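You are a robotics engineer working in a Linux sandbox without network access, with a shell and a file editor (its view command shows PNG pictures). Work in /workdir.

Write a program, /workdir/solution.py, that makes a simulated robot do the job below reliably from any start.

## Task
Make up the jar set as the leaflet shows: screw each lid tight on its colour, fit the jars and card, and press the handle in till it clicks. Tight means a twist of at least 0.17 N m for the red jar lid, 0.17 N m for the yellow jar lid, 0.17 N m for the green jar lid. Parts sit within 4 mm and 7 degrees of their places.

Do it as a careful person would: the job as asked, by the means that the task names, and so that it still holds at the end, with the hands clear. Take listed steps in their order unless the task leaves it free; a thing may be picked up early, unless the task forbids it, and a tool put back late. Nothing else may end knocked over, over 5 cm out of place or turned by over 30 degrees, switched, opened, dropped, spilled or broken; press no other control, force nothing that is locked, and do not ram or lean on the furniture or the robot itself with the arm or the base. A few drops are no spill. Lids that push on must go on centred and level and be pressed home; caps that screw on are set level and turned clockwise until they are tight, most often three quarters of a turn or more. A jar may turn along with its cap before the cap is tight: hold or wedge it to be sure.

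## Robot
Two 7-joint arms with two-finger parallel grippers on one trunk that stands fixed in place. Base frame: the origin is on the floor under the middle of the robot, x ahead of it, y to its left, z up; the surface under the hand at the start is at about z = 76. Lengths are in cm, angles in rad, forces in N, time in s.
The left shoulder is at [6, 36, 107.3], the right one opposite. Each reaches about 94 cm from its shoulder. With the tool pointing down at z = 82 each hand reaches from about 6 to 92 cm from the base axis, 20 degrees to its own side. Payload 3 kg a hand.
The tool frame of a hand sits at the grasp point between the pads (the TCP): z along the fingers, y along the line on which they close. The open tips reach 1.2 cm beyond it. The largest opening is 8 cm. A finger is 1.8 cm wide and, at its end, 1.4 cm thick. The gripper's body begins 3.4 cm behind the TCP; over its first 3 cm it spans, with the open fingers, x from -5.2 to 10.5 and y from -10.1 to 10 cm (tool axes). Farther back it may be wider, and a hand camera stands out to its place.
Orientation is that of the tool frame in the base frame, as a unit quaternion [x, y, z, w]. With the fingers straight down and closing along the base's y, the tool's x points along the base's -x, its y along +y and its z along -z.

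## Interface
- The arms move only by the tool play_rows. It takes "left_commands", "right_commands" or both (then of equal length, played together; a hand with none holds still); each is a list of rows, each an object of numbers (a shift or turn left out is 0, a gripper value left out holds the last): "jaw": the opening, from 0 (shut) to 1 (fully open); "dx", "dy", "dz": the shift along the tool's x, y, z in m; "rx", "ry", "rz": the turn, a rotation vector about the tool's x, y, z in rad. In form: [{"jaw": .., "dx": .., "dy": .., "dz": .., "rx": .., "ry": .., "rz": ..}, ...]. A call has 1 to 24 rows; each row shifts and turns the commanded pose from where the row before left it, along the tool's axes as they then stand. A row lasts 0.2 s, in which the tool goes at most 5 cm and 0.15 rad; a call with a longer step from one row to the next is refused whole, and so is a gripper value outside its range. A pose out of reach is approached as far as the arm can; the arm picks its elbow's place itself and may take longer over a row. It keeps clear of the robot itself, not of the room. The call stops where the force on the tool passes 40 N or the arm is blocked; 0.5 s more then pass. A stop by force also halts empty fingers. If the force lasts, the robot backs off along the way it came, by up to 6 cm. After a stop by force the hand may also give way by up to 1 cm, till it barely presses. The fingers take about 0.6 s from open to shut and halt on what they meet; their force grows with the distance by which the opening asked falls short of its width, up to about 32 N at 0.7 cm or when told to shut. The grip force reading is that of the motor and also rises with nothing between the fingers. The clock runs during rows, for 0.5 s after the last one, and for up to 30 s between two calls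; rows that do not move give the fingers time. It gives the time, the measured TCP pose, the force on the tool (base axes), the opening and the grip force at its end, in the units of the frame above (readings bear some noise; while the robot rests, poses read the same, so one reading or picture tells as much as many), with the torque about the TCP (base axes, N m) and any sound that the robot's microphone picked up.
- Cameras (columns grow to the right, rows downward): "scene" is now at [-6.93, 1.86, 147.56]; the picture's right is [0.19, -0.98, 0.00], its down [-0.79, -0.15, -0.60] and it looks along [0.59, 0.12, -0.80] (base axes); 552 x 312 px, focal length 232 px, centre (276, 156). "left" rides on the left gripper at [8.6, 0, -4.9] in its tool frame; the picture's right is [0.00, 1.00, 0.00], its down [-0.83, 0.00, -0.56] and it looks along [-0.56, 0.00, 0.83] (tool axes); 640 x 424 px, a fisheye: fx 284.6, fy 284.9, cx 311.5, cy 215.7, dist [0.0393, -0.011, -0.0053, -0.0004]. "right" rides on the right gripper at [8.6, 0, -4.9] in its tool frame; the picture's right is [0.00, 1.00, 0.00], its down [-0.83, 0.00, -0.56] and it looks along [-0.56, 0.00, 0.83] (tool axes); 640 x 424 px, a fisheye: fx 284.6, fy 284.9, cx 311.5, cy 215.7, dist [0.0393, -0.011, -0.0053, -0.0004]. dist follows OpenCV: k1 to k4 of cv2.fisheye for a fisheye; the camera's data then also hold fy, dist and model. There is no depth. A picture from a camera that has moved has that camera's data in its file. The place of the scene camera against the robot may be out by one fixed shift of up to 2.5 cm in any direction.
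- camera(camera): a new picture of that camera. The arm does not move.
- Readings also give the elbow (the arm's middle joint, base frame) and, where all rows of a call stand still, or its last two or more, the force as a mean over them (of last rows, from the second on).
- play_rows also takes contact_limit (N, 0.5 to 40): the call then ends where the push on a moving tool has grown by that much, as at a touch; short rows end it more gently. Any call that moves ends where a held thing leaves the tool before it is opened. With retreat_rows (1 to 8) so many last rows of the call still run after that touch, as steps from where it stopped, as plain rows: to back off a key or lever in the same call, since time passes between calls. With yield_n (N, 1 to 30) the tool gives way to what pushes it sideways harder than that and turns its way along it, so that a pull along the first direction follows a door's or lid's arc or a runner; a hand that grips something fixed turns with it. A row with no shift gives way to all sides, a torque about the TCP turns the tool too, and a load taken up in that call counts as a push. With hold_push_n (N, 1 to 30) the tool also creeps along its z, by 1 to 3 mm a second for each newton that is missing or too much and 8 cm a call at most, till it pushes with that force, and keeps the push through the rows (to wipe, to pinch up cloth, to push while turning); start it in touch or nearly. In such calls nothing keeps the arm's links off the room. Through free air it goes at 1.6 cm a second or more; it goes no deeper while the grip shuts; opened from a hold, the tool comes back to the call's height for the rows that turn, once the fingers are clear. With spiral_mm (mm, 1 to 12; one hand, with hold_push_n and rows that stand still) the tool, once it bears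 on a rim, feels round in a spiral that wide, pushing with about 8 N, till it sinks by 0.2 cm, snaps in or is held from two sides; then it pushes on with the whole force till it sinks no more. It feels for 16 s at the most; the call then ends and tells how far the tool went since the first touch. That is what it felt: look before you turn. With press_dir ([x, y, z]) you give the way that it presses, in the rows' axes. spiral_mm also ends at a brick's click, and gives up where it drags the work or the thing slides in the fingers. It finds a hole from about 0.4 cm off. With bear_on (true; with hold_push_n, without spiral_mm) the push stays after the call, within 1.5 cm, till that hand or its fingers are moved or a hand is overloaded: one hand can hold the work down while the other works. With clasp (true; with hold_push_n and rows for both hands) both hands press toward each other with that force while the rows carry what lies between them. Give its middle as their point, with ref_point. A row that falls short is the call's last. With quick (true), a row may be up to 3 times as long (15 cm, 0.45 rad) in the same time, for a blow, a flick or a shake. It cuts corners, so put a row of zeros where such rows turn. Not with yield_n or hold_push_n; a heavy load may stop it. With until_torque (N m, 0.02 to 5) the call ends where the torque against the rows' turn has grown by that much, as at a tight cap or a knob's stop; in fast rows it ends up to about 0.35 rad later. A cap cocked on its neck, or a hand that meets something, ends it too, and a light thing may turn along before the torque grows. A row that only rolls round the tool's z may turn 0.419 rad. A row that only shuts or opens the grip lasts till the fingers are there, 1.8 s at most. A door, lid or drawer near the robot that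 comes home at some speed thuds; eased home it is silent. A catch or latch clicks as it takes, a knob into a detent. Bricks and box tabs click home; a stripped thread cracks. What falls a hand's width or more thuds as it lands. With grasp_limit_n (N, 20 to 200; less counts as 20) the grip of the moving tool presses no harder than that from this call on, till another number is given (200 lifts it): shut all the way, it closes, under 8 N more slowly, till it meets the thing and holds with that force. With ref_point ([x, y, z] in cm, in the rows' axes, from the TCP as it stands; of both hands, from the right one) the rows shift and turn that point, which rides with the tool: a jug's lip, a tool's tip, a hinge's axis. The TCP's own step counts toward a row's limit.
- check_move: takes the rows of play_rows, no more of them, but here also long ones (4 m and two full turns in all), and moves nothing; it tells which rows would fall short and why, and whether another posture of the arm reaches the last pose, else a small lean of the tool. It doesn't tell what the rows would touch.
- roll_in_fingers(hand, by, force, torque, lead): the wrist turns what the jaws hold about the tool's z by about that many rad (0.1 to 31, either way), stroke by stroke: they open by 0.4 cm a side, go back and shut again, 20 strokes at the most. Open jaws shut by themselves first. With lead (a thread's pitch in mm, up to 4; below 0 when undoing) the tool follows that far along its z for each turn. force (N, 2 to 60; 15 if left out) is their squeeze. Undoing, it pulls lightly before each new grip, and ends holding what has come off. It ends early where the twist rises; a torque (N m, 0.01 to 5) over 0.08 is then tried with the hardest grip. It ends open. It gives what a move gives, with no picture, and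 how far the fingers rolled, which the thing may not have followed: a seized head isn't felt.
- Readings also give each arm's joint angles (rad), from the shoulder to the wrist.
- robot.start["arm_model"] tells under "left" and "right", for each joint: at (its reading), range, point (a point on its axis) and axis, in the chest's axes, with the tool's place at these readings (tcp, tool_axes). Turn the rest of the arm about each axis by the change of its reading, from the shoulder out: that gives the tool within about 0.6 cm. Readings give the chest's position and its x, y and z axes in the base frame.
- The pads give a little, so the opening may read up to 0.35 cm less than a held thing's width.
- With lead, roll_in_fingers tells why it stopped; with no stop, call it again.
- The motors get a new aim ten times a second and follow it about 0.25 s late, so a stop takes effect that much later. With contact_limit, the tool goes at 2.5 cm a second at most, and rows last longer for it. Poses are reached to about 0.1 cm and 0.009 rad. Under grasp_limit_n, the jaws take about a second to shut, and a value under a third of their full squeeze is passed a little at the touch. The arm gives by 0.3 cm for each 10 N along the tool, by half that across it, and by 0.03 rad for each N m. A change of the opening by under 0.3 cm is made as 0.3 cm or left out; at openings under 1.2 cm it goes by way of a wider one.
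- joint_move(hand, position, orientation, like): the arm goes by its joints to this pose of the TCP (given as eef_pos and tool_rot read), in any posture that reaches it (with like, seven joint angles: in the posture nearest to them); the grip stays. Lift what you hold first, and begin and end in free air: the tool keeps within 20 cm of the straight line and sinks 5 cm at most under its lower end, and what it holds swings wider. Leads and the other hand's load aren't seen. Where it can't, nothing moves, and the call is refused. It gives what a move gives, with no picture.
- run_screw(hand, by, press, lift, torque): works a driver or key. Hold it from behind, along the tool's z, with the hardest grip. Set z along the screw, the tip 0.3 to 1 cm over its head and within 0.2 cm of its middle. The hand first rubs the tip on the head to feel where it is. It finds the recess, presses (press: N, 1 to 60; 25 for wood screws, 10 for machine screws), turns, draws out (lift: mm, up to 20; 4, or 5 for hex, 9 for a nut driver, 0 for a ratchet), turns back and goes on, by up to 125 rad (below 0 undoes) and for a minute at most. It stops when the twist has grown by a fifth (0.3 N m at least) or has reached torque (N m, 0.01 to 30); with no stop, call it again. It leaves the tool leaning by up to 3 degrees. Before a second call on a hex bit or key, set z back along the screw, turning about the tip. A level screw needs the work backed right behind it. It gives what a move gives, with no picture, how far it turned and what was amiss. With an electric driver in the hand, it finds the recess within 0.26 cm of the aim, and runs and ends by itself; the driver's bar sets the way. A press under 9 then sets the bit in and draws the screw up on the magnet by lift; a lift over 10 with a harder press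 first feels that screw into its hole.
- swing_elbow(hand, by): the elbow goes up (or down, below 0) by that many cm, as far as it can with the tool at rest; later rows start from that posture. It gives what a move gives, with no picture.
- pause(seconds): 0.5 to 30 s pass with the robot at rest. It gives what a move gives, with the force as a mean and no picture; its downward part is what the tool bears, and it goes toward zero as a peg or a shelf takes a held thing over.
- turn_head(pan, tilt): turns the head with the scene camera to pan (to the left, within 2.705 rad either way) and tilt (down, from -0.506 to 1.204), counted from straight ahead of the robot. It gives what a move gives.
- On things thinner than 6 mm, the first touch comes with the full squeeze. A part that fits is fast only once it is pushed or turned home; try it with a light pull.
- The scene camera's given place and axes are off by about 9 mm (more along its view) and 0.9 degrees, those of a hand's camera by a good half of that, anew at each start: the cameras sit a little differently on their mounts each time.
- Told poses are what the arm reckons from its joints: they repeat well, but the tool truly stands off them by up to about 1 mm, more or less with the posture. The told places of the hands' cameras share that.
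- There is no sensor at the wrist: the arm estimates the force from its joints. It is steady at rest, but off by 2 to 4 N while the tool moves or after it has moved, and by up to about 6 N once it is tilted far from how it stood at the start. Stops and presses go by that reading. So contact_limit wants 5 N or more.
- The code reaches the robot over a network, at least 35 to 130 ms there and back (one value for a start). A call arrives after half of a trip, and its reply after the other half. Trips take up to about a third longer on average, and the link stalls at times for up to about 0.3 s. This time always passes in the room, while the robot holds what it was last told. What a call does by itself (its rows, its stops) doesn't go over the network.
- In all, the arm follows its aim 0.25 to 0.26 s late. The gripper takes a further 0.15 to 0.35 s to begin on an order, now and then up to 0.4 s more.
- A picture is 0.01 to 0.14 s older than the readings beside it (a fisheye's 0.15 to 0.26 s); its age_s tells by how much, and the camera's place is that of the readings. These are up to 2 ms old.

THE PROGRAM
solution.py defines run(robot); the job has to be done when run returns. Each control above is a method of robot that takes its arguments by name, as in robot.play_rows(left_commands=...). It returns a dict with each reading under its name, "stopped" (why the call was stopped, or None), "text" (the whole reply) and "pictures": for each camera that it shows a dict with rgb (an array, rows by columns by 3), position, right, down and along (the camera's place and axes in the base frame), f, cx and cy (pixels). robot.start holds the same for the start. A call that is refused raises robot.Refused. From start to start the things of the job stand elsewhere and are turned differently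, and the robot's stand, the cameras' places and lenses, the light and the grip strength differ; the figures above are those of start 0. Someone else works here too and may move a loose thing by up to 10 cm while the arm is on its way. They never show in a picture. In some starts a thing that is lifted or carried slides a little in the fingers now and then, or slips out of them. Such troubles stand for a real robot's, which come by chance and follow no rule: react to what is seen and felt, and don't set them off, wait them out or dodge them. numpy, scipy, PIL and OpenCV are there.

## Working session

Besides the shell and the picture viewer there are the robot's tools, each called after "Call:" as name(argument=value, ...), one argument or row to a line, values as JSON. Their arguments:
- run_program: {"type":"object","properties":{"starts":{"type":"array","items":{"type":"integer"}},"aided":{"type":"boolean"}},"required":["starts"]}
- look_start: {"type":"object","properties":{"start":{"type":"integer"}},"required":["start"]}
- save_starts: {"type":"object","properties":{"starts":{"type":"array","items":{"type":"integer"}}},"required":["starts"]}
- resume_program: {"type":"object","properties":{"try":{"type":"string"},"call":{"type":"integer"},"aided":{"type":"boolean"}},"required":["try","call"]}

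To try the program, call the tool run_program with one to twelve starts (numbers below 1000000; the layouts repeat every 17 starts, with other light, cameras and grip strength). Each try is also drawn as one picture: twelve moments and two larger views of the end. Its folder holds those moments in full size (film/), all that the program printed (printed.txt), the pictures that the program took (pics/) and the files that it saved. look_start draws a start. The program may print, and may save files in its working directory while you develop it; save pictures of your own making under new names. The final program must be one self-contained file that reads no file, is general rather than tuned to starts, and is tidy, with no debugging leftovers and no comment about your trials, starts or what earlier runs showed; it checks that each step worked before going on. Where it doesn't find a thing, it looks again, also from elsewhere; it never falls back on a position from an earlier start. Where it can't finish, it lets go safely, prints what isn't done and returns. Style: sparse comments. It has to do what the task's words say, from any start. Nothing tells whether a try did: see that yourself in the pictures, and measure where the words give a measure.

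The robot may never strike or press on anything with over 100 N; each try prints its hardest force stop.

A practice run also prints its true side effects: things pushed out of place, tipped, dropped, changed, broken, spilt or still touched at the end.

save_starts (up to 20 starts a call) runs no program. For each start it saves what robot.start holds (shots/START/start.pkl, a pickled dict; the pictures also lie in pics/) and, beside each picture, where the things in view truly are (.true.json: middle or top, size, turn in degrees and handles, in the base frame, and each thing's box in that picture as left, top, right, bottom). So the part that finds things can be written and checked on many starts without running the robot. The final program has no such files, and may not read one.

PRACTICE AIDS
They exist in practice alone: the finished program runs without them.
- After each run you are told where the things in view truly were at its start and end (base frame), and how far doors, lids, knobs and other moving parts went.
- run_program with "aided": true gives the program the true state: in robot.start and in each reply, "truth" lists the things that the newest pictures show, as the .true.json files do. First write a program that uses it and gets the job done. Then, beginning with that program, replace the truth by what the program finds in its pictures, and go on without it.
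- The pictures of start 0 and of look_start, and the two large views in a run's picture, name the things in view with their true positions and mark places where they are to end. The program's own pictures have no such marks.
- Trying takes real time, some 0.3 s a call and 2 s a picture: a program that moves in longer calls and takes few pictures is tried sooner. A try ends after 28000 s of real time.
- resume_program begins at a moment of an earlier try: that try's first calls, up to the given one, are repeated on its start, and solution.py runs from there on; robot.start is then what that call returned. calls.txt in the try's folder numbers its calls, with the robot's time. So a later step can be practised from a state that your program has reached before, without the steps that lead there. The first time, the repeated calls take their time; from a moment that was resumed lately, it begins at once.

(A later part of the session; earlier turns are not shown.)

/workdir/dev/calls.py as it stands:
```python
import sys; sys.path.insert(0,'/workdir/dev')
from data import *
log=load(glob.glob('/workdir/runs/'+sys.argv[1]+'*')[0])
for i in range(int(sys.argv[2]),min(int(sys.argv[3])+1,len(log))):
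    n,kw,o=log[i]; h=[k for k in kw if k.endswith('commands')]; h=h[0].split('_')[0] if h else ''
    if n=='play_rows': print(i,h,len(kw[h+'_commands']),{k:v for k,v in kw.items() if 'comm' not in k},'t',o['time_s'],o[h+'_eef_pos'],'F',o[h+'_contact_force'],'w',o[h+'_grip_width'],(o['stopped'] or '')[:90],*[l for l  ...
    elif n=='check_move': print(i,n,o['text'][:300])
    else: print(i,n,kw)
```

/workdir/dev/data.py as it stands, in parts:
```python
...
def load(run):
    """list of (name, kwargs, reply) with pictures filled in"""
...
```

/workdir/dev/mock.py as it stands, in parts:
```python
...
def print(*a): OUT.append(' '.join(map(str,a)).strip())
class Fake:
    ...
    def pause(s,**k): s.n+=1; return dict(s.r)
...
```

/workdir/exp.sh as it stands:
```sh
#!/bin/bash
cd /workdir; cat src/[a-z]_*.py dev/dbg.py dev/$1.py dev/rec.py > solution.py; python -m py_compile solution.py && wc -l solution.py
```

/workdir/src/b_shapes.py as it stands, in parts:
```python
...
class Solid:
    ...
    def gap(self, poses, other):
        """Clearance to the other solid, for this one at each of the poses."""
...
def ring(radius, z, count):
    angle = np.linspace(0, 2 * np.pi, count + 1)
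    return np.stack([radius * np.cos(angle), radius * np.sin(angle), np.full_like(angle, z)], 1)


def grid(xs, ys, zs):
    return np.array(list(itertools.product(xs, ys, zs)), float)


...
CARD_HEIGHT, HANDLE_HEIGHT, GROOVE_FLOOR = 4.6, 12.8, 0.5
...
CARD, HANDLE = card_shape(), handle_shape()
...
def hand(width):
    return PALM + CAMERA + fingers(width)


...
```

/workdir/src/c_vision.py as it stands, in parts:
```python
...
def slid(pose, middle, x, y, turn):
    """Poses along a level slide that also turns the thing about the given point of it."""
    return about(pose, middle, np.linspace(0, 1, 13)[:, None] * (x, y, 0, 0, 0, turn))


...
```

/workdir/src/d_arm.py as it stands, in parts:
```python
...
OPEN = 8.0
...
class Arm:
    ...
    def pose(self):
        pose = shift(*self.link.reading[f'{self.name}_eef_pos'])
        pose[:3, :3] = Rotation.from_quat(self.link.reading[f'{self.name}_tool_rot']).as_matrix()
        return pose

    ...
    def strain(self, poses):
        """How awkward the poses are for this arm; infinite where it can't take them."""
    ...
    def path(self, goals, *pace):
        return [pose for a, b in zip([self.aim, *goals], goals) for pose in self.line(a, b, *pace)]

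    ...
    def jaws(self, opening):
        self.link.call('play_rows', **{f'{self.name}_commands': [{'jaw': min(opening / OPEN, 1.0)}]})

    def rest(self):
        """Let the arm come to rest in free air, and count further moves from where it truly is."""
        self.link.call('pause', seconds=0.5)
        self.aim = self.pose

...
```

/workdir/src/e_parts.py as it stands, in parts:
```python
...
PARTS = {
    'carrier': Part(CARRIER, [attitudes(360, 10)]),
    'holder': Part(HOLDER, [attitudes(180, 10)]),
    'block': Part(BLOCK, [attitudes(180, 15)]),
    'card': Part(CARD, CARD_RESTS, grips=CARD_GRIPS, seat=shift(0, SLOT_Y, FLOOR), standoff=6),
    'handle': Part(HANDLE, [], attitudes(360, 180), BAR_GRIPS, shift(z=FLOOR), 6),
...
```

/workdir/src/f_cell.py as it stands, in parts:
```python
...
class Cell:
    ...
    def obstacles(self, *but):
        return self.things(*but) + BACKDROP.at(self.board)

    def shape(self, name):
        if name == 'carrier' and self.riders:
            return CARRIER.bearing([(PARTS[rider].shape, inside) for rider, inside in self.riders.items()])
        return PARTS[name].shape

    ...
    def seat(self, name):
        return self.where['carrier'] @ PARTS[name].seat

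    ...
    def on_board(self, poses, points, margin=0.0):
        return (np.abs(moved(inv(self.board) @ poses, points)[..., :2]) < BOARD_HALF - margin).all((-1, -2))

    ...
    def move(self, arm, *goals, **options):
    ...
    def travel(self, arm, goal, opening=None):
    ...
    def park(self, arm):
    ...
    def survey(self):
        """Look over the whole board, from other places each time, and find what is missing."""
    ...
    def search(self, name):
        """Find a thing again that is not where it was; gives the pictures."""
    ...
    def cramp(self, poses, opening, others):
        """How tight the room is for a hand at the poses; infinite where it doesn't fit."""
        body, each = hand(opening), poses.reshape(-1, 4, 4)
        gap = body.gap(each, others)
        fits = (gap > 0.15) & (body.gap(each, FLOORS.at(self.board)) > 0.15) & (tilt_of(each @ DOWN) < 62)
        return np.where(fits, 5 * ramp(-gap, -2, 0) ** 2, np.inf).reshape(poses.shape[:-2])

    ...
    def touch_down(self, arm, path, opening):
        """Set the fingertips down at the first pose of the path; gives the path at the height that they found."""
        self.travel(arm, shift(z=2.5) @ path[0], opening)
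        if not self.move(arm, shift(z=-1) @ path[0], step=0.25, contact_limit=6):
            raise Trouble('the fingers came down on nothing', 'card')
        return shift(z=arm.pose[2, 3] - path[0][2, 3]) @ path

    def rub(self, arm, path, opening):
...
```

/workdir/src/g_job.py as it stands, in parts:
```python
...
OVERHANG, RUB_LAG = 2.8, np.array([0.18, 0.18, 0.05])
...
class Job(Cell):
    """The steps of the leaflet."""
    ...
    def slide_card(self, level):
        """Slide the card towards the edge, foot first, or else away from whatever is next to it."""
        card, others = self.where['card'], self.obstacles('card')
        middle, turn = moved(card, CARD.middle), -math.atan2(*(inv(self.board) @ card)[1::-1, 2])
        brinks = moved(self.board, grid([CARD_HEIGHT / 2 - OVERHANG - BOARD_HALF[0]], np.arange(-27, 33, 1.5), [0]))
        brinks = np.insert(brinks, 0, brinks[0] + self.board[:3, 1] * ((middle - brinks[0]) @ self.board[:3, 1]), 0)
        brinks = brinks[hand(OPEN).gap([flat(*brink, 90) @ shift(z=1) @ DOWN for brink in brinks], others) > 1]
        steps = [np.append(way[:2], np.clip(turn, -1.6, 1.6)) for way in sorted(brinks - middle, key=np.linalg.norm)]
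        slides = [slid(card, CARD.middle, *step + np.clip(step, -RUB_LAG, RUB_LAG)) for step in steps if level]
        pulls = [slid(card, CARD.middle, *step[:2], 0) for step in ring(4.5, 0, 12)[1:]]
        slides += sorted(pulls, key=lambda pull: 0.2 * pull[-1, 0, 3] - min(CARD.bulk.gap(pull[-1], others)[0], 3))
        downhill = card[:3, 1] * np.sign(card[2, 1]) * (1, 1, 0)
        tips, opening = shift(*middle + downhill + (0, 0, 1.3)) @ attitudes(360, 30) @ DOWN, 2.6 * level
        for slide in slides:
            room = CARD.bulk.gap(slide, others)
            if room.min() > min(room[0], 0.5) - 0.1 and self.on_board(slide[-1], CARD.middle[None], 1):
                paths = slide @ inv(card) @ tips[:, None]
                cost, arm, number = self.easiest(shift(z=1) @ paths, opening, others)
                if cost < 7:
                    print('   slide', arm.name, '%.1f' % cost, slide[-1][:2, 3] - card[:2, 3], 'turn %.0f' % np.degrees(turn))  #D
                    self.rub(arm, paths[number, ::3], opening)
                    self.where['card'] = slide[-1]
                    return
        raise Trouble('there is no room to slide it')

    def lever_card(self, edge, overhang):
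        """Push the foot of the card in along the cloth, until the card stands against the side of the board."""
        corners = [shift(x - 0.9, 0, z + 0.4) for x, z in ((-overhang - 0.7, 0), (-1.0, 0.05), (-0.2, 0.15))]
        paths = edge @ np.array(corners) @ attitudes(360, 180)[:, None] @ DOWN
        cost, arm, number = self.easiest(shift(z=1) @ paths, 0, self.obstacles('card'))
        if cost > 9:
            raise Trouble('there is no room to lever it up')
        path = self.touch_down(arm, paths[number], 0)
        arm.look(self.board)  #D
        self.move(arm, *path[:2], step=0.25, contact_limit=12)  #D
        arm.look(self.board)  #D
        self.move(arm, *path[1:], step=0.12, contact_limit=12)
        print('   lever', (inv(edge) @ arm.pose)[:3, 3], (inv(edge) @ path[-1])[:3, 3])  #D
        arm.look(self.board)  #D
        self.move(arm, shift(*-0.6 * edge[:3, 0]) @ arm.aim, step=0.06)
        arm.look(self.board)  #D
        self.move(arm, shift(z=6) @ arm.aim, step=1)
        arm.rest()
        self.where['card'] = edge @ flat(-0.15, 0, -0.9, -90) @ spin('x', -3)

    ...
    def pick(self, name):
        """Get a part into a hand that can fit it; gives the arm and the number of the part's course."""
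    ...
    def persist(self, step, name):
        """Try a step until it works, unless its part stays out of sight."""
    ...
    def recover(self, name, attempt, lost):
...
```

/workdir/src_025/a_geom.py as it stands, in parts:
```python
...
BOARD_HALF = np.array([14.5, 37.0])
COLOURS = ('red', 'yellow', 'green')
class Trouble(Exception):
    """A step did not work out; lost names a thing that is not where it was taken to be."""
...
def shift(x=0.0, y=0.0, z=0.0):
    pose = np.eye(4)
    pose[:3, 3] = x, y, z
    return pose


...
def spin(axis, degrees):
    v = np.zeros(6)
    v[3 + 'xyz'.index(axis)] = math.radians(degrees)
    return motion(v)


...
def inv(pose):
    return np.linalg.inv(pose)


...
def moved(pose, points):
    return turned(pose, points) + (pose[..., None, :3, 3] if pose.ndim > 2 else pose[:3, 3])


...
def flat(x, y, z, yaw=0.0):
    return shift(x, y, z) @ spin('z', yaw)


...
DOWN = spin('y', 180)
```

```bash
cd /workdir && python - <<'E'
s=open('src/g_job.py').read()
a=s.index("        brinks = moved(self.board, grid([CARD_HEIGHT"); b=s.index("        downhill = ")
s=s[:a]+"""        line = CARD_HEIGHT / 2 - OVERHANG - BOARD_HALF[0] + 4 * (abs(turn) > 1.6)
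        brinks = moved(self.board, grid([line], np.arange(-27, 33, 1.5), [0]))
        brinks = np.insert(brinks, 0, brinks[0] + self.board[:3, 1] * ((middle - brinks[0]) @ self.board[:3, 1]), 0)
        brinks = brinks[hand(OPEN).gap([flat(*brink) @ shift(z=1) @ DOWN for brink in brinks], others) > 1]
        steps = [np.append(way[:2], np.clip(turn, -1.6, 1.6)) for way in sorted(brinks - middle, key=np.linalg.norm)]
        slides = [slid(card, CARD.middle, *step + np.clip(step, -RUB_LAG, RUB_LAG)) for step in steps if level]
        pulls = [slid(card, CARD.middle, *step[:2], 0) for step in ring(4.5, 0, 12)[1:]]
        slides += sorted((pull for pull in pulls if self.on_board(pull[-1], CARD.middle[None], 1)),
                         key=lambda pull: 0.2 * pull[-1, 0, 3] - min(CARD.bulk.gap(pull[-1], others)[0], 3))
"""+s[b:]
s=s.replace("if room.min() > min(room[0], 0.5) - 0.1 and self.on_board(slide[-1], CARD.middle[None], 1):","if room.min() > min(room[0], 0.5) - 0.1:")
open('src/g_job.py','w').write(s)
E
sed -n 126,152p src/g_job.py; ./exp.sh ex8
```

```text
    def slide_card(self, level):
        """Slide the card towards the edge, foot first, or else away from whatever is next to it."""
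        card, others = self.where['card'], self.obstacles('card')
        middle, turn = moved(card, CARD.middle), -math.atan2(*(inv(self.board) @ card)[1::-1, 2])
        line = CARD_HEIGHT / 2 - OVERHANG - BOARD_HALF[0] + 4 * (abs(turn) > 1.6)
        brinks = moved(self.board, grid([line], np.arange(-27, 33, 1.5), [0]))
        brinks = np.insert(brinks, 0, brinks[0] + self.board[:3, 1] * ((middle - brinks[0]) @ self.board[:3, 1]), 0)
        brinks = brinks[hand(OPEN).gap([flat(*brink) @ shift(z=1) @ DOWN for brink in brinks], others) > 1]
        steps = [np.append(way[:2], np.clip(turn, -1.6, 1.6)) for way in sorted(brinks - middle, key=np.linalg.norm)]
        slides = [slid(card, CARD.middle, *step + np.clip(step, -RUB_LAG, RUB_LAG)) for step in steps if level]
        pulls = [slid(card, CARD.middle, *step[:2], 0) for step in ring(4.5, 0, 12)[1:]]
        slides += sorted((pull for pull in pulls if self.on_board(pull[-1], CARD.middle[None], 1)),
                         key=lambda pull: 0.2 * pull[-1, 0, 3] - min(CARD.bulk.gap(pull[-1], others)[0], 3))
        downhill = card[:3, 1] * np.sign(card[2, 1]) * (1, 1, 0)
        tips, opening = shift(*middle + downhill + (0, 0, 1.3)) @ attitudes(360, 30) @ DOWN, 2.6 * level
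        for slide in slides:
            room = CARD.bulk.gap(slide, others)
            if room.min() > min(room[0], 0.5) - 0.1:
                paths = slide @ inv(card) @ tips[:, None]
                cost, arm, number = self.easiest(shift(z=1) @ paths, opening, others)
                if cost < 7:
                    print('   slide', arm.name, '%.1f' % cost, slide[-1][:2, 3] - card[:2, 3], 'turn %.0f' % np.degrees(turn))  #D
                    self.rub(arm, paths[number, ::3], opening)
                    self.where['card'] = slide[-1]
                    return
        raise Trouble('there is no room to slide it')

1854 solution.py
```

```bash
cd /workdir && sed -i 's/\[flat(\*brink) @ shift(z=1)/[flat(*brink, 90) @ shift(z=1)/' src/g_job.py && ./exp.sh ex8
```

```text
1854 solution.py
```

Call:
resume_program(
  try="025_start115",
  call=421,
  aided=true,
)

```text
start 115: the program ran to its end; ended at 1211 s after 346 calls; force stops 1, the hardest at 40 N; side effects: jar handle on the floor; picture: runs/029_start115/film.png
truly, at the start (base frame, cm): wooden jar carrier middle [63.6, 6.0, 78.4], turned -90.0 degrees; red sweet jar middle [72.2, 22.8, 80.5], turned 105.0 degrees; yellow sweet jar middle [52.4, 4.4, 80.5], turned 157.0 degrees; green sweet jar middle [44.1, 25.7, 80.2], turned -77.0 degrees; whale card middle [70.0, -15.0, 79.7], turned -90.0 degrees; red jar lid middle [44.1, 0.0, 77.3], turned -133.0 degrees; yellow jar lid middle [47.5, 13.7, 77.7], turned 39.0 degrees; green jar lid middle [49.0, -8.1, 77.7], turned 7.0 degrees; carrying handle middle [61.5, -26.5, 83.8], turned 0.0 degrees; handle holder middle [61.5, -26.5, 77.9], turned 0.0 degrees; beige work board middle [60.5, 6.0, 76.4], turned -90.0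 degrees; slotted block middle [70.0, -15.0, 77.7], turned -90.0 degrees
truly, at the end (base frame, cm): wooden jar carrier middle [63.7, 5.9, 78.4], turned -93.0 degrees; red sweet jar middle [65.1, 12.4, 81.3], turned 82.0 degrees; yellow sweet jar middle [64.7, 5.8, 81.3], turned 173.0 degrees; green sweet jar middle [64.3, -0.8, 81.3], turned -97.0 degrees; whale card middle [60.1, 6.1, 80.0], turned -93.0 degrees; red jar lid middle [65.1, 12.4, 84.5], turned 128.0 degrees; yellow jar lid middle [64.7, 5.8, 84.5], turned -39.0 degrees; green jar lid middle [64.3, -0.8, 84.5], turned -68.0 degrees; carrying handle middle [24.2, -6.7, 3.8], turned 74.0 degrees; handle holder middle [61.6, -26.6, 77.9], turned 0.0 degrees
truly, parts that move: upper blank right front tab turns from 90 (shut) to 0 (open) degrees: -0 at the start, -0 to -0 on the way, -0 at the end; lower blank right front tab turns from 90 (shut) to 0 (open) degrees: -0 at the start, -0 to -0 on the way, -0 at the end
[33] riders ['red jar', 'yellow jar', 'green jar', 'red lid', 'yellow lid', 'green lid']
[97] card: the card is not where it was seen
[166] RESULT card True
[219] drop: the handle is not to be seen
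[250] handle: the handle is not to be seen
[281] handle: the handle is not to be seen
[312] handle: the handle is not to be seen
[343] handle: the handle is not to be seen
[343] RESULT handle False
```

```bash
cd /workdir && grep -v 'confirm\|refit\|  found' runs/029_start115/debug.txt | cut -c1-200 | head -60; python - <<'E'
import sys; sys.path.insert(0,'dev')
from data import *
log=load('/workdir/runs/029_start115')
for i,(n,kw,o) in enumerate(log):
    if o.get('stopped') and 'as much as was asked' not in o['stopped']: print(i,n,o['stopped'][:200])
    for l in o.get('text','').split('\n'):
        if l.startswith('heard'): print(i,l)
    if n=='camera' and 60<i<170:
        for t in o.get('truth') or []:
            if t['name']=='whale card': print(i,t['centre'],t['tilt'],t['yaw'],end=' | ')
E
```

```text
[33] riders ['red jar', 'yellow jar', 'green jar', 'red lid', 'yellow lid', 'green lid']
[34]    way card right 0.4 grip 12 twist 26 17
[59]    refound card was (0.03 0.07 0.26 -7.0 -4.5)
[59]    card at 7.81 -0.7 True
[59]    slide right 0.4 [-10.78  -0.08] turn 1
[63]    pressing 7.6
[65]    rubbed [0.15 0.13 0.29] 3.8
[77]    refound card was (-0.03 0.01 0.11 -0.2 1.0)
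[77]    card at -2.77 0.9 False
[85]    lever [-1.16  0.04  0.52] [-1.1   0.    0.52]
[91]    way card right 0.7 grip 4 twist 15 1
[97] card: the card is not where it was seen
[111]    refound card was (-0.00 0.03 0.00 0.3 -0.0)
[111]    card at -0.24 0.3 True
[111]    slide right 0.3 [-2.74  0.02] turn -0
[115]    pressing 7.0
[116]    rubbed [0.18 0.03 0.31] 5.6
[128]    refound card was (-0.03 0.04 0.12 -0.4 1.6)
[128]    card at -2.76 -0.4 False
[136]    lever [-1.21 -0.01  0.38] [-1.1   0.    0.51]
[142]    way card right 0.7 grip 4 twist 15 1
[160]    short 0.51 (0, 0) 
[166] RESULT card True
[167]    way handle right 0.8 grip 0 twist -54 16
[219] drop: the handle is not to be seen
[250] handle: the handle is not to be seen
[281] handle: the handle is not to be seen
[312] handle: the handle is not to be seen
[343] handle: the handle is not to be seen
[343] RESULT handle False
70 [45.6, -12.0, 76.9] 72 -89.0 | 73 [45.6, -12.0, 76.9] 72 -89.0 | 77 [45.6, -12.0, 76.9] 72 -89.0 | 81 play_rows stopped in row 12 (right hand): the force on the tool passed its limit at 40 N (the readings are from after the stop); the commanded pose is now the measured one
82 [45.6, -12.0, 76.9] 72 -89.0 | 84 [46.2, -12.0, 77.0] 90 -90.0 | 86 [48.2, -12.0, 77.0] 90 -90.0 | 88 [48.2, -12.0, 77.0] 90 -90.0 | 94 [48.2, -12.0, 77.0] 90 -90.0 | 97 [48.2, -12.0, 77.0] 90 -90.0 | 104 [48.2, -12.0, 77.0] 90 -90.0 | 107 [48.2, -12.0, 77.0] 90 -90.0 | 111 [48.2, -12.0, 77.0] 90 -90.0 | 121 [45.6, -12.1, 76.9] 71 -90.0 | 124 [45.6, -12.1, 76.9] 71 -90.0 | 128 [45.6, -12.1, 76.9] 71 -90.0 | 133 [45.6, -12.1, 76.9] 71 -90.0 | 135 [46.7, -12.0, 77.8] 41 -90.0 | 137 [46.0, -12.0, 78.3] 3 -90.0 | 139 [45.9, -12.0, 78.3] 2 -90.0 | 145 [45.9, -12.0, 78.3] 1 -90.0 | 148 [45.9, -12.0, 78.3] 1 -90.0 | 154 [50.6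, 6.6, 91.6] 10 -93.0 | 157 [59.7, 6.1, 82.2] 10 -93.0 | 166 [60.1, 6.1, 80.0] 4 -93.0 | 182 heard: thud
```

```bash
cd /workdir && python dev/calls.py 029_start115 61 66 | cut -c1-200; python dev/calls.py 029_start115 79 88 | cut -c1-200;  python dev/calls.py 029_start115 131 139 | cut -c1-200; python dev/calls.py 029_start115 175 186 | cut -c1-200; python dev/show.py 029_start115 3 0.8 82 84 86 133 135 137
```

```text
61 pause {'seconds': 0.5}
62 right 14 {'contact_limit': 6} t 702.3 [56.18, -11.94, 78.4] F [-0.3, -0.7, -0.4] w 2.55 stopped in row 12 (right hand): the force on the tool changed by as much as was asked; the
63 right 3 {} t 703.5 [56.2, -11.88, 78.39] F [1.6, -0.9, 7.6] w 2.55 
64 right 24 {} t 708.9 [47.05, -11.77, 78.37] F [4.9, 0.8, 4.4] w 2.55 
65 right 4 {} t 710.2 [45.52, -11.81, 78.36] F [3.4, 0.2, 3.8] w 2.55 
66 right 5 {} t 711.8 [45.32, -11.89, 83.03] F [-0.3, 0.7, -1.8] w 2.55 
79 right 9 {} t 741.2 [41.74, -11.97, 79.68] F [-0.2, 0.2, 1.0] w 0.0 
80 pause {'seconds': 0.5}
81 right 14 {'contact_limit': 6} t 745.2 [41.73, -11.99, 77.27] F [0.8, 1.4, -1.5] w 0.0 stopped in row 12 (right hand): the force on the tool passed its limit at 40 N (the readin
82 camera {'camera': 'right'}
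83 right 11 {'contact_limit': 12} t 747.4 [42.89, -12.0, 77.26] F [-0.8, 0.1, -0.7] w 0.0 stopped in row 7 (right hand): the force on the tool changed by as much as was asked; the 
84 camera {'camera': 'right'}
85 right 19 {'contact_limit': 12} t 751.9 [44.98, -11.95, 77.42] F [-0.6, 0.8, -0.7] w 0.0 
86 camera {'camera': 'right'}
87 right 10 {} t 754.6 [44.43, -11.95, 77.39] F [2.1, -0.8, -0.1] w 0.0 
88 camera {'camera': 'right'}
131 pause {'seconds': 0.5}
132 right 14 {'contact_limit': 6} t 836.6 [41.76, -12.04, 77.26] F [-1.7, 1.3, 1.6] w 0.0 stopped in row 13 (right hand): the force on the tool changed by as much as was asked; the
133 camera {'camera': 'right'}
134 right 11 {'contact_limit': 12} t 839.5 [44.24, -12.05, 77.25] F [-1.7, -0.3, 0.2] w 0.0 
135 camera {'camera': 'right'}
136 right 8 {'contact_limit': 12} t 841.8 [44.93, -12.07, 77.28] F [-4.6, -0.3, 0.4] w 0.0 
137 camera {'camera': 'right'}
138 right 11 {} t 844.8 [44.52, -12.03, 77.3] F [1.4, 0.6, -1.5] w 0.0 
139 camera {'camera': 'right'}
175 right 4 {'contact_limit': 9} t 892.9 [61.62, -26.49, 89.58] F [-0.7, 0.8, 0.7] w 4.62 
176 right 1 {} t 894.3 [61.62, -26.49, 89.6] F [-0.8, 1.0, 0.6] w 1.75 
177 right 20 {} t 898.9 [50.72, -9.01, 90.09] F [0.1, -0.6, 0.9] w 1.78 
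178 pause {'seconds': 0.5}
179 right 1 {} t 901.7 [50.73, -9.05, 90.12] F [-0.1, -0.6, 1.5] w 5.98 
180 pause {'seconds': 0.5}
181 right 2 {} t 903.8 [50.66, -9.05, 95.11] F [-0.1, 1.4, -1.4] w 5.98 
182 right 7 {} t 905.8 [52.5, -12.87, 106.06] F [-0.7, 2.0, -1.7] w 5.98  heard: thud
183 pause {'seconds': 0.5}
184 camera {'camera': 'right'}
185 right 17 {} t 911.0 [57.78, -8.91, 106.05] F [-1.5, -0.2, -1.1] w 5.98 
186 pause {'seconds': 0.5}
```

View /workdir/tmp/a.png

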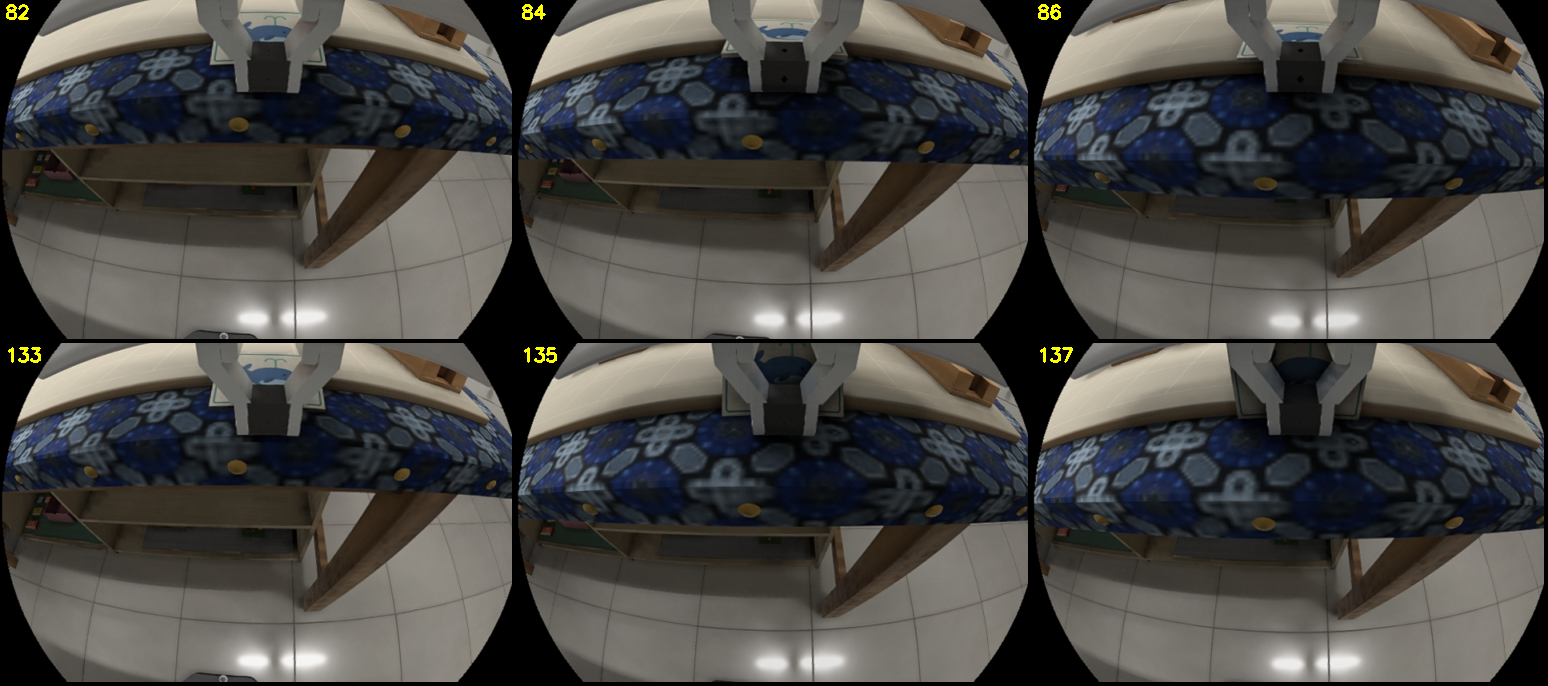

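```bash
cd /workdir && python - <<'E'
s=open('src/g_job.py').read()
a=s.index("        path = self.touch_down(arm, paths[number], 0)"); b=s.index("        self.move(arm, shift(z=6) @ arm.aim, step=1)\n        arm.rest()\n        self.where['card'] = edge")
s=s[:a]+"""        path = self.touch_down(arm, paths[number], 0)
        self.move(arm, *path, step=0.2)
        print('   lever', (inv(edge) @ arm.pose)[:3, 3], (inv(edge) @ path[-1])[:3, 3], arm.link.reading[arm.name + '_contact_force'])  #D
        self.move(arm, shift(*-0.6 * edge[:3, 0]) @ arm.aim, step=0.06)
"""+s[b:]
s=s.replace("((-overhang - 0.7, 0), (-1.0, 0.05), (-0.2, 0.15))","((-overhang - 0.7, 0.03), (-1.0, 0.05), (-0.2, 0.12))")
open('src/g_job.py','w').write(s)
s=open('src/f_cell.py').read()
s=s.replace("""        self.travel(arm, shift(z=2.5) @ path[0], opening)
        if not self.move(arm, shift(z=-1) @ path[0], step=0.25, contact_limit=6):
            raise Trouble('the fingers came down on nothing', 'card')
        return shift(z=arm.pose[2, 3] - path[0][2, 3]) @ path
""","""        self.travel(arm, shift(z=1.5) @ path[0], opening)
        if not self.move(arm, shift(z=-0.8) @ path[0], step=0.1, contact_limit=6):
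            raise Trouble('the fingers came down on nothing', 'card')
        return shift(z=arm.pose[2, 3] - path[0][2, 3]) @ path
""")
open('src/f_cell.py','w').write(s)
s=open('src/g_job.py').read()
s=s.replace("((-overhang - 0.7, 0.03), (-1.0, 0.05), (-0.2, 0.12))","((-overhang - 0.7, 0), (-1.0, 0.04), (-0.2, 0.1))")
open('src/g_job.py','w').write(s)
E
cat > dev/ex8.py <<'E'


def held(job, name):
    for attempt in range(6):
        try:
            if name not in job.where: job.search(name)
            return job.pick(name)[0]
        except Trouble as t:
            print('pick:', t); job.recover(name, attempt, t.lost)
            if name not in job.where: return None

def drop(job, arm, name, rng):
    for _ in range(500):
        if name == 'card':
            p = job.board @ flat(rng.uniform(-8, 8), rng.uniform(-26, -5), rng.uniform(3, 10), rng.uniform(0, 360)) @ spin('x', 10)
        else:
            p = job.board @ flat(rng.uniform(-3, 4), rng.uniform(-26, -12), rng.uniform(1, 4), rng.uniform(-30, 30)) @ spin('x', rng.choice([-12, 12]))
        for q in (p, p @ spin('z', 180)):
            tool = q @ inv(arm.held)
            if arm.strain(tool) < 4 and PARTS[name].shape.bulk.gap(q, job.obstacles(name))[0] > 0.7 and np.isfinite(job.cramp(tool, 6, job.obstacles(name))):
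                job.travel(arm, tool)
                arm.load = None
                arm.jaws(6)
                arm.rest()
                job.move(arm, shift(z=5) @ arm.aim)
                job.search(name)
                return
    print('no drop place')

def run(robot):
    start = robot.pause(seconds=0.5)
    start['pictures'] = {c: robot.camera(camera=c)['pictures'][c] for c in ('scene', 'left', 'right')}
    robot.start = start
    job = Job(robot)
    for arm in job.arms:
        arm.plain = [0.185, -0.01, 0.093, 2.056, 0.0, 1.094, 0.274] if arm.name == 'left' else [0.15, -0.243, 0.129, 2.262, 0.035, 1.121, 0.26]
        arm.jaws(8)
    rng = np.random.default_rng(int(robot.start['left_eef_pos'][0] * 100) + SEED)
    job.riders = {f'{c} {k}': PARTS[f'{c} {k}'].seat.copy() for k in ('jar', 'lid') for c in COLOURS}
    job.survey()
    for name, step, n in TRIALS(job):
        for k in range(n):
            try:
                arm = held(job, name)
                print('HELD', name, k, bool(arm))
                if not arm: break
                drop(job, arm, name, rng)
            except Trouble as t:
                print('drop:', t); job.recover(name, 0, name)
        print('RESULT', name, name in job.where and job.persist(step, name))
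    for arm in job.arms: job.park(arm)
TRIALS = lambda job: [('card', job.fit_card, 2), ('handle', job.fit_handle, 3)]
SEED = 1
TRIES = 5
E
./exp.sh ex8
```

```text
1865 solution.py
```

Call:
resume_program(
  try="025_start115",
  call=421,
  aided=true,
)

```text
start 115: the program ran to its end; ended at 1099 s after 292 calls; force stops 0; side effects: none; picture: runs/030_start115/film.png
truly, at the start (base frame, cm): wooden jar carrier middle [63.6, 6.0, 78.4], turned -90.0 degrees; red sweet jar middle [72.2, 22.8, 80.5], turned 105.0 degrees; yellow sweet jar middle [52.4, 4.4, 80.5], turned 157.0 degrees; green sweet jar middle [44.1, 25.7, 80.2], turned -77.0 degrees; whale card middle [70.0, -15.0, 79.7], turned -90.0 degrees; red jar lid middle [44.1, 0.0, 77.3], turned -133.0 degrees; yellow jar lid middle [47.5, 13.7, 77.7], turned 39.0 degrees; green jar lid middle [49.0, -8.1, 77.7], turned 7.0 degrees; carrying handle middle [61.5, -26.5, 83.8], turned 0.0 degrees; handle holder middle [61.5, -26.5, 77.9], turned 0.0 degrees; beige work board middle [60.5, 6.0, 76.4], turned -90.0 degrees; slotted block middle [70.0, -15.0, 77.7], turned -90.0 degrees
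truly, at the end (base frame, cm): wooden jar carrier middle [63.8, 5.8, 78.4], turned -93.0 degrees; red sweet jar middle [65.2, 12.4, 81.4], turned 84.0 degrees; yellow sweet jar middle [64.8, 5.7, 81.4], turned 176.0 degrees; green sweet jar middle [64.3, -0.8, 81.3], turned -97.0 degrees; whale card middle [71.0, -7.5, 77.0], turned -147.0 degrees; red jar lid middle [65.2, 12.4, 84.5], turned 130.0 degrees; yellow jar lid middle [64.8, 5.7, 84.5], turned -36.0 degrees; green jar lid middle [64.3, -0.8, 84.5], turned -68.0 degrees; carrying handle middle [59.0, 3.3, 81.7], turned 2.0 degrees; handle holder middle [61.6, -26.6, 77.9], turned 0.0 degrees
[44] HELD card 0 True
[76] pick: there is no room to slide it
[76] pick: there is no room to slide it
[76] pick: there is no room to slide it
[76] pick: there is no room to slide it
[76] pick: there is no room to slide it
[76] pick: there is no room to slide it
[76] HELD card 1 False
[76] card: there is no room to slide it
[76] card: there is no room to slide it
[76] card: there is no room to slide it
[76] card: there is no room to slide it
[76] card: there is no room to slide it
[76] RESULT card False
[93] HELD handle 0 True
[139] pick: the handle is not where it was seen
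[183] HELD handle 1 True
[236] HELD handle 2 True
[273] handle: it is still lying
[289] handle: no way to take the handle to its place
[292] handle: no way to take the handle to its place
[292] handle: no way to take the handle to its place
[292] handle: no way to take the handle to its place
[292] RESULT handle False
```

```bash
cd /workdir && grep -v 'refit\|  found' runs/030_start115/debug.txt | cut -c1-150 | tail -n +4 | uniq | head -90; python dev/show.py 030_start115 3 0.9 58 76 118 139 256 289
```

```text
[33]    confirm card was (-9.76 21.67 0.85 -3.4 12.0) fit (-9.98 22.30 0.33 -5.3 7.0) sh 0.44 n 105 lk 0.04
[33]    confirm card was (-9.82 20.71 0.85 -3.4 12.0) fit (-9.57 20.73 0.84 -3.4 11.8) sh 0.37 n 85 lk 0.01
[33]    confirm handle was (0.02 -0.02 0.00 0.1 0.0) fit (-0.05 0.03 0.00 0.3 0.0) sh 0.84 n 325 lk 0.86
[33]    confirm handle was (3.13 32.43 0.30 86.6 0.0) fit (2.84 32.25 0.25 84.7 7.5) sh 0.39 n 289 lk 0.04
[33]    confirm handle was (3.13 32.43 0.90 86.6 0.0) fit (3.09 32.28 0.83 86.9 1.6) sh 0.35 n 249 lk 0.02
[34]    way card right 0.8 grip 12 twist 26 0
[41]    confirm card was (0.06 0.00 -0.00 0.2 0.0) fit (0.01 0.03 -0.00 0.1 0.0) sh 0.86 n 59 lk 0.76
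[44] HELD card 0 True
[59]    confirm card was (0.48 -6.49 1.70 50.4 -78.0) fit (-0.02 -6.18 1.70 49.9 -78.0) sh 0.42 n 35 lk 0.15
[59]    confirm card was (-9.29 14.69 2.00 46.6 -78.0) fit (-9.45 14.47 1.94 47.6 -67.8) sh 0.56 n 23 lk 0.00
[59]    confirm card was (-9.29 14.69 2.60 46.6 -78.0) fit (-9.38 14.54 2.25 47.8 -69.0) sh 0.53 n 23 lk 0.00
[59]    confirm card was (-9.26 15.17 2.55 46.6 -66.0) fit (-9.16 15.21 2.55 46.6 -66.1) sh 0.36 n 18 lk 0.00
[59]    confirm card was (-9.32 14.21 2.55 46.6 -66.0) fit (-9.09 13.91 2.52 47.4 -68.0) sh 0.56 n 22 lk 0.00
[59]    refound card was (0.01 0.03 0.09 -7.6 1.5)
[59]    card at 21.99 -48.2 False
[59]    slide right 4.3 [3.9  2.25] turn 48
[64]    pressing 3.5
[65]    rubbed [ 0.03  0.03 -0.02] -1.8
[76]    confirm card was (-1.26 -7.62 1.80 50.0 -90.0) fit (-1.10 -7.74 1.80 49.8 -90.0) sh 0.37 n 29 lk 0.13
[76]    confirm card was (-11.09 13.59 2.10 46.6 -90.0) fit (-11.20 13.61 2.10 46.6 -89.9) sh 0.32 n 13 lk 0.00
[76]    confirm card was (-11.09 13.59 2.70 46.6 -90.0) fit (-11.02 13.59 2.69 46.6 -90.0) sh 0.29 n 13 lk 0.10
[76]    confirm card was (-11.06 14.07 2.65 46.6 -78.0) fit (-11.02 14.03 2.64 46.7 -78.0) sh 0.42 n 23 lk 0.10
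[76]    confirm card was (-11.12 13.11 2.65 46.6 -78.0) fit (-10.68 13.03 2.72 46.9 -77.7) sh 0.50 n 9 lk 0.07
[76]    refound card was (-0.02 -0.01 0.14 -16.1 0.6)
[76]    card at 23.82 -50.7 False
[76] pick: there is no room to slide it
[76]    card at 23.82 -50.7 False
[76] pick: there is no room to slide it
[76]    card at 23.82 -50.7 False
[76] pick: there is no room to slide it
[76]    card at 23.82 -50.7 False
[76] pick: there is no room to slide it
[76]    card at 23.82 -50.7 False
[76] pick: there is no room to slide it
[76]    card at 23.82 -50.7 False
[76] pick: there is no room to slide it
[76] HELD card 1 False
[76]    card at 23.82 -50.7 False
[76] card: there is no room to slide it
[76]    card at 23.82 -50.7 False
[76] card: there is no room to slide it
[76]    card at 23.82 -50.7 False
[76] card: there is no room to slide it
[76]    card at 23.82 -50.7 False
[76] card: there is no room to slide it
[76]    card at 23.82 -50.7 False
[76] card: there is no room to slide it
[76] RESULT card False
[82]    confirm carrier was (0.02 -0.02 0.00 -0.4 0.0) fit (0.08 0.00 0.00 -0.3 0.0) sh 0.75 n 239 lk 0.75
[83]    way handle right 1.1 grip 0 twist -54 6
[89]    confirm handle was (-0.05 0.03 0.00 0.3 0.0) fit (0.02 0.02 0.00 0.0 0.0) sh 0.86 n 128 lk 0.81
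[93] HELD handle 0 True
[107]    confirm handle was (-1.77 -25.04 1.90 3.0 -46.0) fit (-1.82 -24.35 1.90 3.0 -46.0) sh 0.47 n 131 lk 0.01
[107]    confirm handle was (1.49 7.45 2.20 89.7 -46.0) fit (2.59 6.45 2.62 -86.8 -40.3) sh 0.31 n 100 lk 0.06
[107]    confirm handle was (1.49 7.45 2.80 89.7 -46.0) fit (2.22 7.82 3.29 -87.4 -39.9) sh 0.31 n 104 lk 0.07
[107]    refound handle was (0.02 -0.02 0.05 0.2 -0.3)
[111]    way handle left 0.7 grip 0 twist -9 -17
[114]    confirm handle was (0.02 -0.02 0.05 0.2 -0.3) fit (-0.07 0.09 0.05 0.1 -0.3) sh 0.82 n 64 lk 0.82
[120]    load handle was (-0.01 -0.07 0.40 -0.0 -4.9) fit (-0.01 0.78 -0.00 -0.0 -1.7) sh 0.88 n 37 lk 0.00
[132]    confirm carrier was (0.08 0.00 0.00 -0.3 0.0) fit (-0.02 -0.02 0.00 -0.4 0.0) sh 0.78 n 281 lk 0.74
[133]    way handle left 1.1 grip 0 twist 52 -21
[139]    confirm handle was (-0.09 -6.06 5.50 0.0 -90.0) fit (-0.34 -6.15 5.50 -0.2 -90.0) sh 0.39 n 64 lk -0.00
[139] pick: the handle is not where it was seen
[149]    confirm handle was (1.83 -62.14 6.00 -0.0 -90.0) fit (2.55 -61.69 6.00 7.5 -90.0) sh 0.33 n 39 lk 0.01
[149]    confirm handle was (4.99 -29.68 6.30 86.6 -90.0) fit (5.24 -29.37 6.61 88.6 -86.5) sh 0.43 n 92 lk 0.08
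[149]    confirm handle was (4.99 -29.68 6.90 86.6 -90.0) fit (6.13 -29.39 6.92 87.9 -81.9) sh 0.43 n 97 lk 0.06
[149]    refound handle was (0.04 -0.11 0.00 0.3 0.0)
[150]    way handle left 0.4 grip 1 twist -65 -40
[153]    confirm handle was (0.04 -0.11 0.00 0.3 0.0) fit (-0.04 -0.10 0.00 0.2 0.0) sh 0.74 n 84 lk 0.85
[160]    load handle was (-0.11 0.01 -0.05 0.2 0.3) fit (-0.17 -0.10 -0.06 0.2 0.6) sh 1.00 n 33 lk 0.00
[172]    confirm carrier was (-0.02 -0.02 0.00 -0.4 0.0) fit (-0.01 -0.02 0.00 -0.5 0.0) sh 0.87 n 291 lk 0.71
[173]    way handle left 1.0 grip 0 twist 30 -21
[179]    confirm handle was (-0.09 0.04 0.00 -0.0 0.0) fit (-0.07 0.04 0.00 0.1 0.0) sh 0.90 n 149 lk 0.75
[183] HELD handle 1 True
[200]    confirm handle was (2.65 -12.04 5.10 10.0 -90.0) fit (2.84 -11.86 5.10 9.8 -90.0) sh 0.28 n 73 lk 0.00
[200]    confirm handle was (5.79 20.42 5.40 -83.5 -90.0) fit (5.45 19.93 5.52 -81.2 -79.2) sh 0.38 n 110 lk 0.03
[200]    confirm handle was (5.79 20.42 6.00 -83.5 -90.0) fit (5.32 20.81 5.56 -81.0 -78.2) sh 0.39 n 122 lk 0.06
[200]    refound handle was (0.06 0.17 0.10 4.6 -0.6)
[204]    way handle left 2.4 grip 25 twist 6 -53
[207]    confirm handle was (0.06 0.17 0.10 4.6 -0.6) fit (-0.04 0.11 0.10 4.5 -0.6) sh 0.88 n 105 lk 0.79
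[213]    load handle was (-0.03 0.14 -0.11 -0.0 0.1) fit (-0.03 -0.08 0.02 -0.0 0.1) sh 0.97 n 34 lk 0.00
[225]    confirm carrier was (-0.01 -0.02 0.00 -0.5 0.0) fit (-0.04 -0.00 0.00 -0.4 0.0) sh 0.89 n 318 lk 0.74
[226]    way handle left 1.1 grip 0 twist 58 -21
[232]    confirm handle was (-0.09 -0.16 0.00 -0.0 0.0) fit (-0.06 0.02 0.00 -0.0 0.0) sh 0.79 n 131 lk 0.71
[236] HELD handle 2 True
[253]    confirm handle was (7.96 -35.03 1.90 -56.0 -133.0) fit (8.08 -34.87 1.90 -55.6 -133.0) sh 0.36 n 98 lk 0.00
[253]    confirm handle was (11.07 -2.56 2.20 30.6 -133.0) fit (11.14 -3.02 2.09 33.5 -131.3) sh 0.34 n 104 lk 0.06
[253]    confirm handle was (11.07 -2.56 2.80 30.6 -133.0) fit (10.95 -1.81 3.01 36.3 -128.4) sh 0.37 n 125 lk 0.07
[253]    refound handle was (-0.20 0.10 0.03 -1.6 0.4)
[257]    way handle right 0.6 grip 17 twist 40 4
```

View /workdir/tmp/a.png

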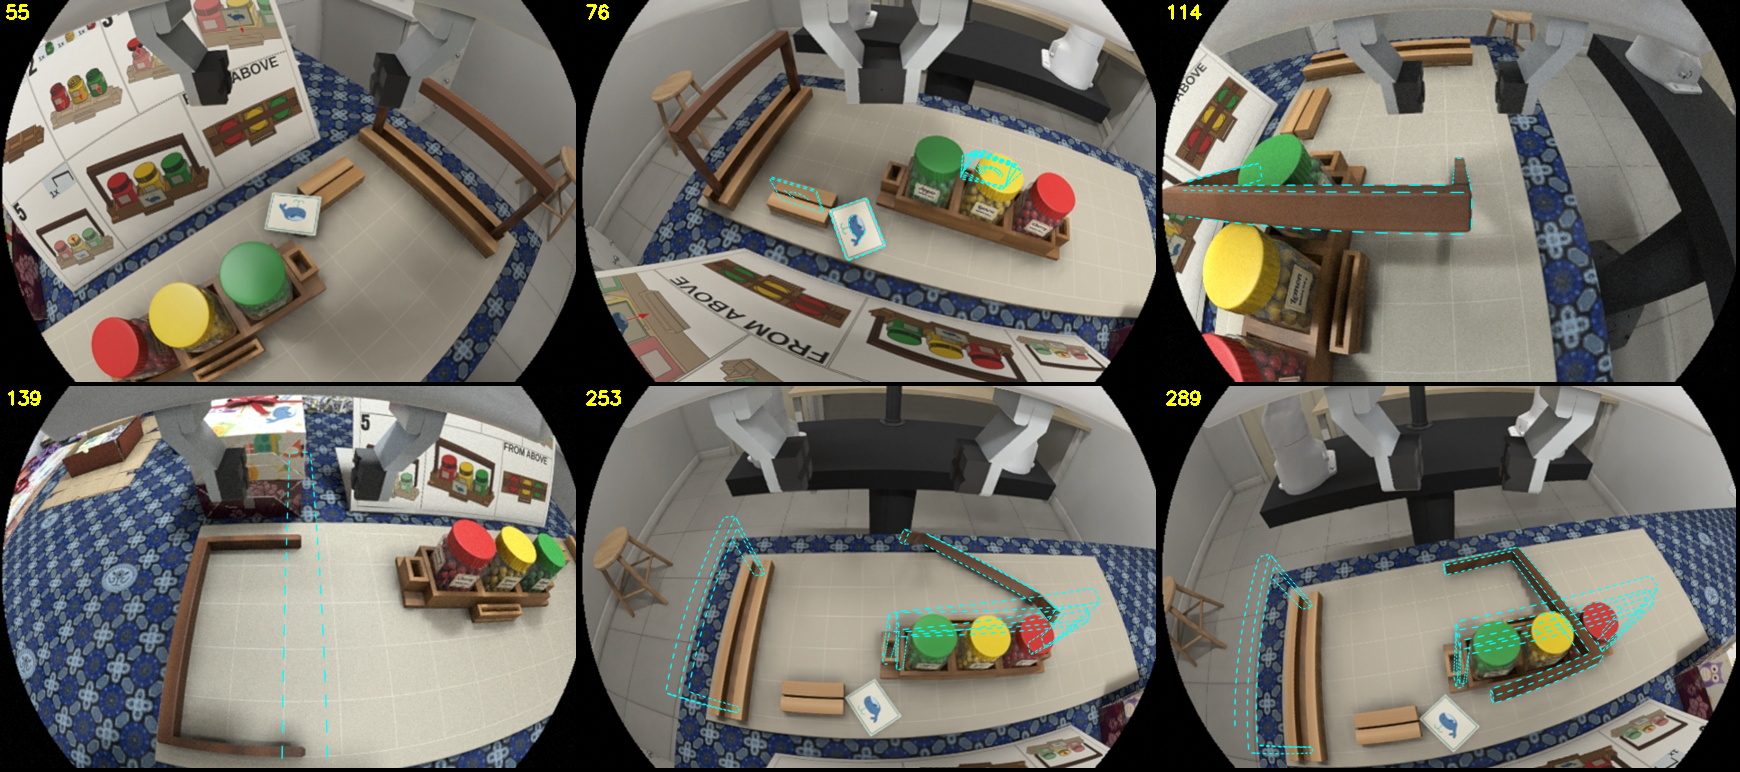

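```bash
cd /workdir && grep -v 'refit\|  found' runs/030_start115/debug.txt | cut -c1-150 | uniq | sed -n '/^\[257/,$p' | head -20; python dev/calls.py 030_start115 114 126 | cut -c1-170; python dev/calls.py 030_start115 258 274 | cut -c1-170; cat dev/refind.py; python dev/show.py 030_start115 3 0.9 120 250 260 267 283 286
```

```text
[257]    way handle right 0.6 grip 17 twist 40 4
[261]    confirm handle was (-0.20 0.10 0.03 -1.6 0.4) fit (-0.12 0.06 0.03 -1.4 0.4) sh 0.93 n 107 lk 0.94
[267]    load handle was (0.48 0.26 -3.18 -0.6 11.4) fit (0.48 -0.01 -2.93 -0.7 12.9) sh 0.50 n 29 lk 0.00
[273] handle: it is still lying
[289]    confirm handle was (2.56 -29.93 2.10 -2.0 -89.0) fit (2.57 -30.25 2.10 -2.5 -89.0) sh 0.36 n 95 lk 0.01
[289]    confirm handle was (5.67 2.54 2.40 84.6 -89.0) fit (6.80 2.74 2.08 86.3 -83.3) sh 0.36 n 103 lk 0.09
[289]    confirm handle was (5.67 2.54 3.00 84.6 -89.0) fit (6.16 3.05 3.15 87.4 -83.0) sh 0.37 n 109 lk 0.06
[289]    refound handle was (-0.02 -0.09 0.21 -18.9 0.5)
[289] handle: no way to take the handle to its place
[292] handle: no way to take the handle to its place
[292] RESULT handle False
114 camera {'camera': 'left'}
115 left 3 {} t 791.5 [52.22, -0.33, 87.87] F [-0.2, -1.7, 0.4] w 3.18 
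116 left 4 {'contact_limit': 9} t 793.6 [52.23, -0.23, 83.89] F [0.7, -2.0, 0.7] w 3.18 
117 left 1 {} t 794.8 [52.23, -0.23, 83.89] F [0.7, -1.9, 0.8] w 0.73 
118 left 16 {} t 798.6 [48.54, 28.55, 87.78] F [2.8, -3.5, -0.6] w 0.73 
119 pause {'seconds': 0.5}
120 camera {'camera': 'left'}
121 left 1 {} t 800.6 [48.63, 27.84, 88.22] F [2.6, -4.1, -1.2] w 0.73 
122 pause {'seconds': 0.5}
123 left 23 {'contact_limit': 7} t 805.3 [48.61, 27.77, 85.54] F [2.0, -3.3, 0.5] w 0.73 stopped in row 15 (left hand): the force on the tool changed by as much as was as
124 left 1 {} t 806.3 [48.61, 27.78, 85.54] F [2.1, -3.3, 0.4] w 1.93 
125 left 4 {} t 807.7 [48.55, 24.36, 89.19] F [2.1, -2.3, -0.6] w 1.93 
126 pause {'seconds': 0.5}
258 right 24 {} t 1040.3 [43.03, -3.86, 89.76] F [1.1, 0.3, -0.2] w 3.18 
259 right 4 {} t 1041.7 [43.94, 1.62, 87.4] F [0.7, -0.5, -0.1] w 3.18 
260 pause {'seconds': 0.5}
261 camera {'camera': 'right'}
262 right 2 {} t 1043.9 [44.95, 0.86, 86.0] F [0.2, -1.0, 0.6] w 3.18 
263 right 4 {'contact_limit': 9} t 1046.1 [47.36, -0.67, 83.1] F [0.1, 0.4, 2.5] w 3.18 
264 right 1 {} t 1047.5 [47.35, -0.68, 83.09] F [-0.1, 0.5, 2.7] w 0.73 
265 right 21 {} t 1052.3 [48.63, 1.58, 81.37] F [1.1, 2.3, 3.5] w 1.05 
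266 pause {'seconds': 0.5}
267 camera {'camera': 'right'}
268 right 1 {} t 1054.3 [48.51, 1.55, 81.15] F [-1.6, 2.0, 3.6] w 1.08 
269 pause {'seconds': 0.5}
270 right 23 {'contact_limit': 7} t 1057.4 [48.5, 1.58, 80.3] F [-2.6, 1.2, 4.3] w 1.12 stopped in row 7 (right hand): the force on the tool changed by as much as was ask
271 right 1 {} t 1059.1 [48.49, 1.63, 80.27] F [-1.0, 0.5, 0.2] w 2.27 
272 right 4 {} t 1060.5 [48.6, 1.52, 85.19] F [-0.1, 0.5, -2.7] w 2.27 
273 pause {'seconds': 0.5}
274 pause {'seconds': 0.5}
"""refind.py run name call...  : Cell.find on recorded pictures"""
import sys,glob,time; sys.path.insert(0,'/workdir/dev')
from show import *
for f in ('f_cell','g_job'): exec(compile(open(f'/workdir/src/{f}.py').read(), f, 'exec'))
def check(job,tag,*names,seen=None,start=None):
    if seen: print('  ',tag,names[0],'%.2f/%d/%.2f'%(seen.share,seen.count,seen.looks),'tilt %.1f'%tilt_of(seen.pose))
def job_at(log,i):
    note=[x for l in log[:i+1] for x in l[2].get('notes',[])][-1]
    j=Job.__new__(Job); j.where=dict(note[4]); j.board=note[5]; j.riders=dict(note[7]) if len(note)>7 else {}; j.arms=[]
    return j
if __name__=='__main__':
    log=load(rundir(sys.argv[1])); name=sys.argv[2].replace('_',' '); calls=list(map(int,sys.argv[3:]))
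    views=[view_at(log,i) for i in calls]; j=job_at(log,calls[0]); t0=time.time()
    near=j.where.get(name)
    if sys.argv[1].startswith('027'):
        j.where['carrier']=flat(63.8,5.9,78.4,-93)@shift(0,.91,-1.5); j.where['holder']=flat(61.6,-26.6,76.9); near=flat(55,-10,80)
    ok=j.find(name,views,near); print('found',ok,'%.1fs'%(time.time()-t0))
    if ok: s_=j.match(name,views,j.where[name],FREE,False)
    T={}
    for v in views: T.update(v.truth)
    if ok:
        print(j.where[name]); 
        if NAMES[name] in T: print(T[NAMES[name]]['centre'],T[NAMES[name]]['yaw'],T[NAMES[name]]['tilt'],error(name,j.where[name],T))
        save([[draw(v,[(PARTS[name].shape,j.where[name])],crop=True,size=500) for v in views]])
```

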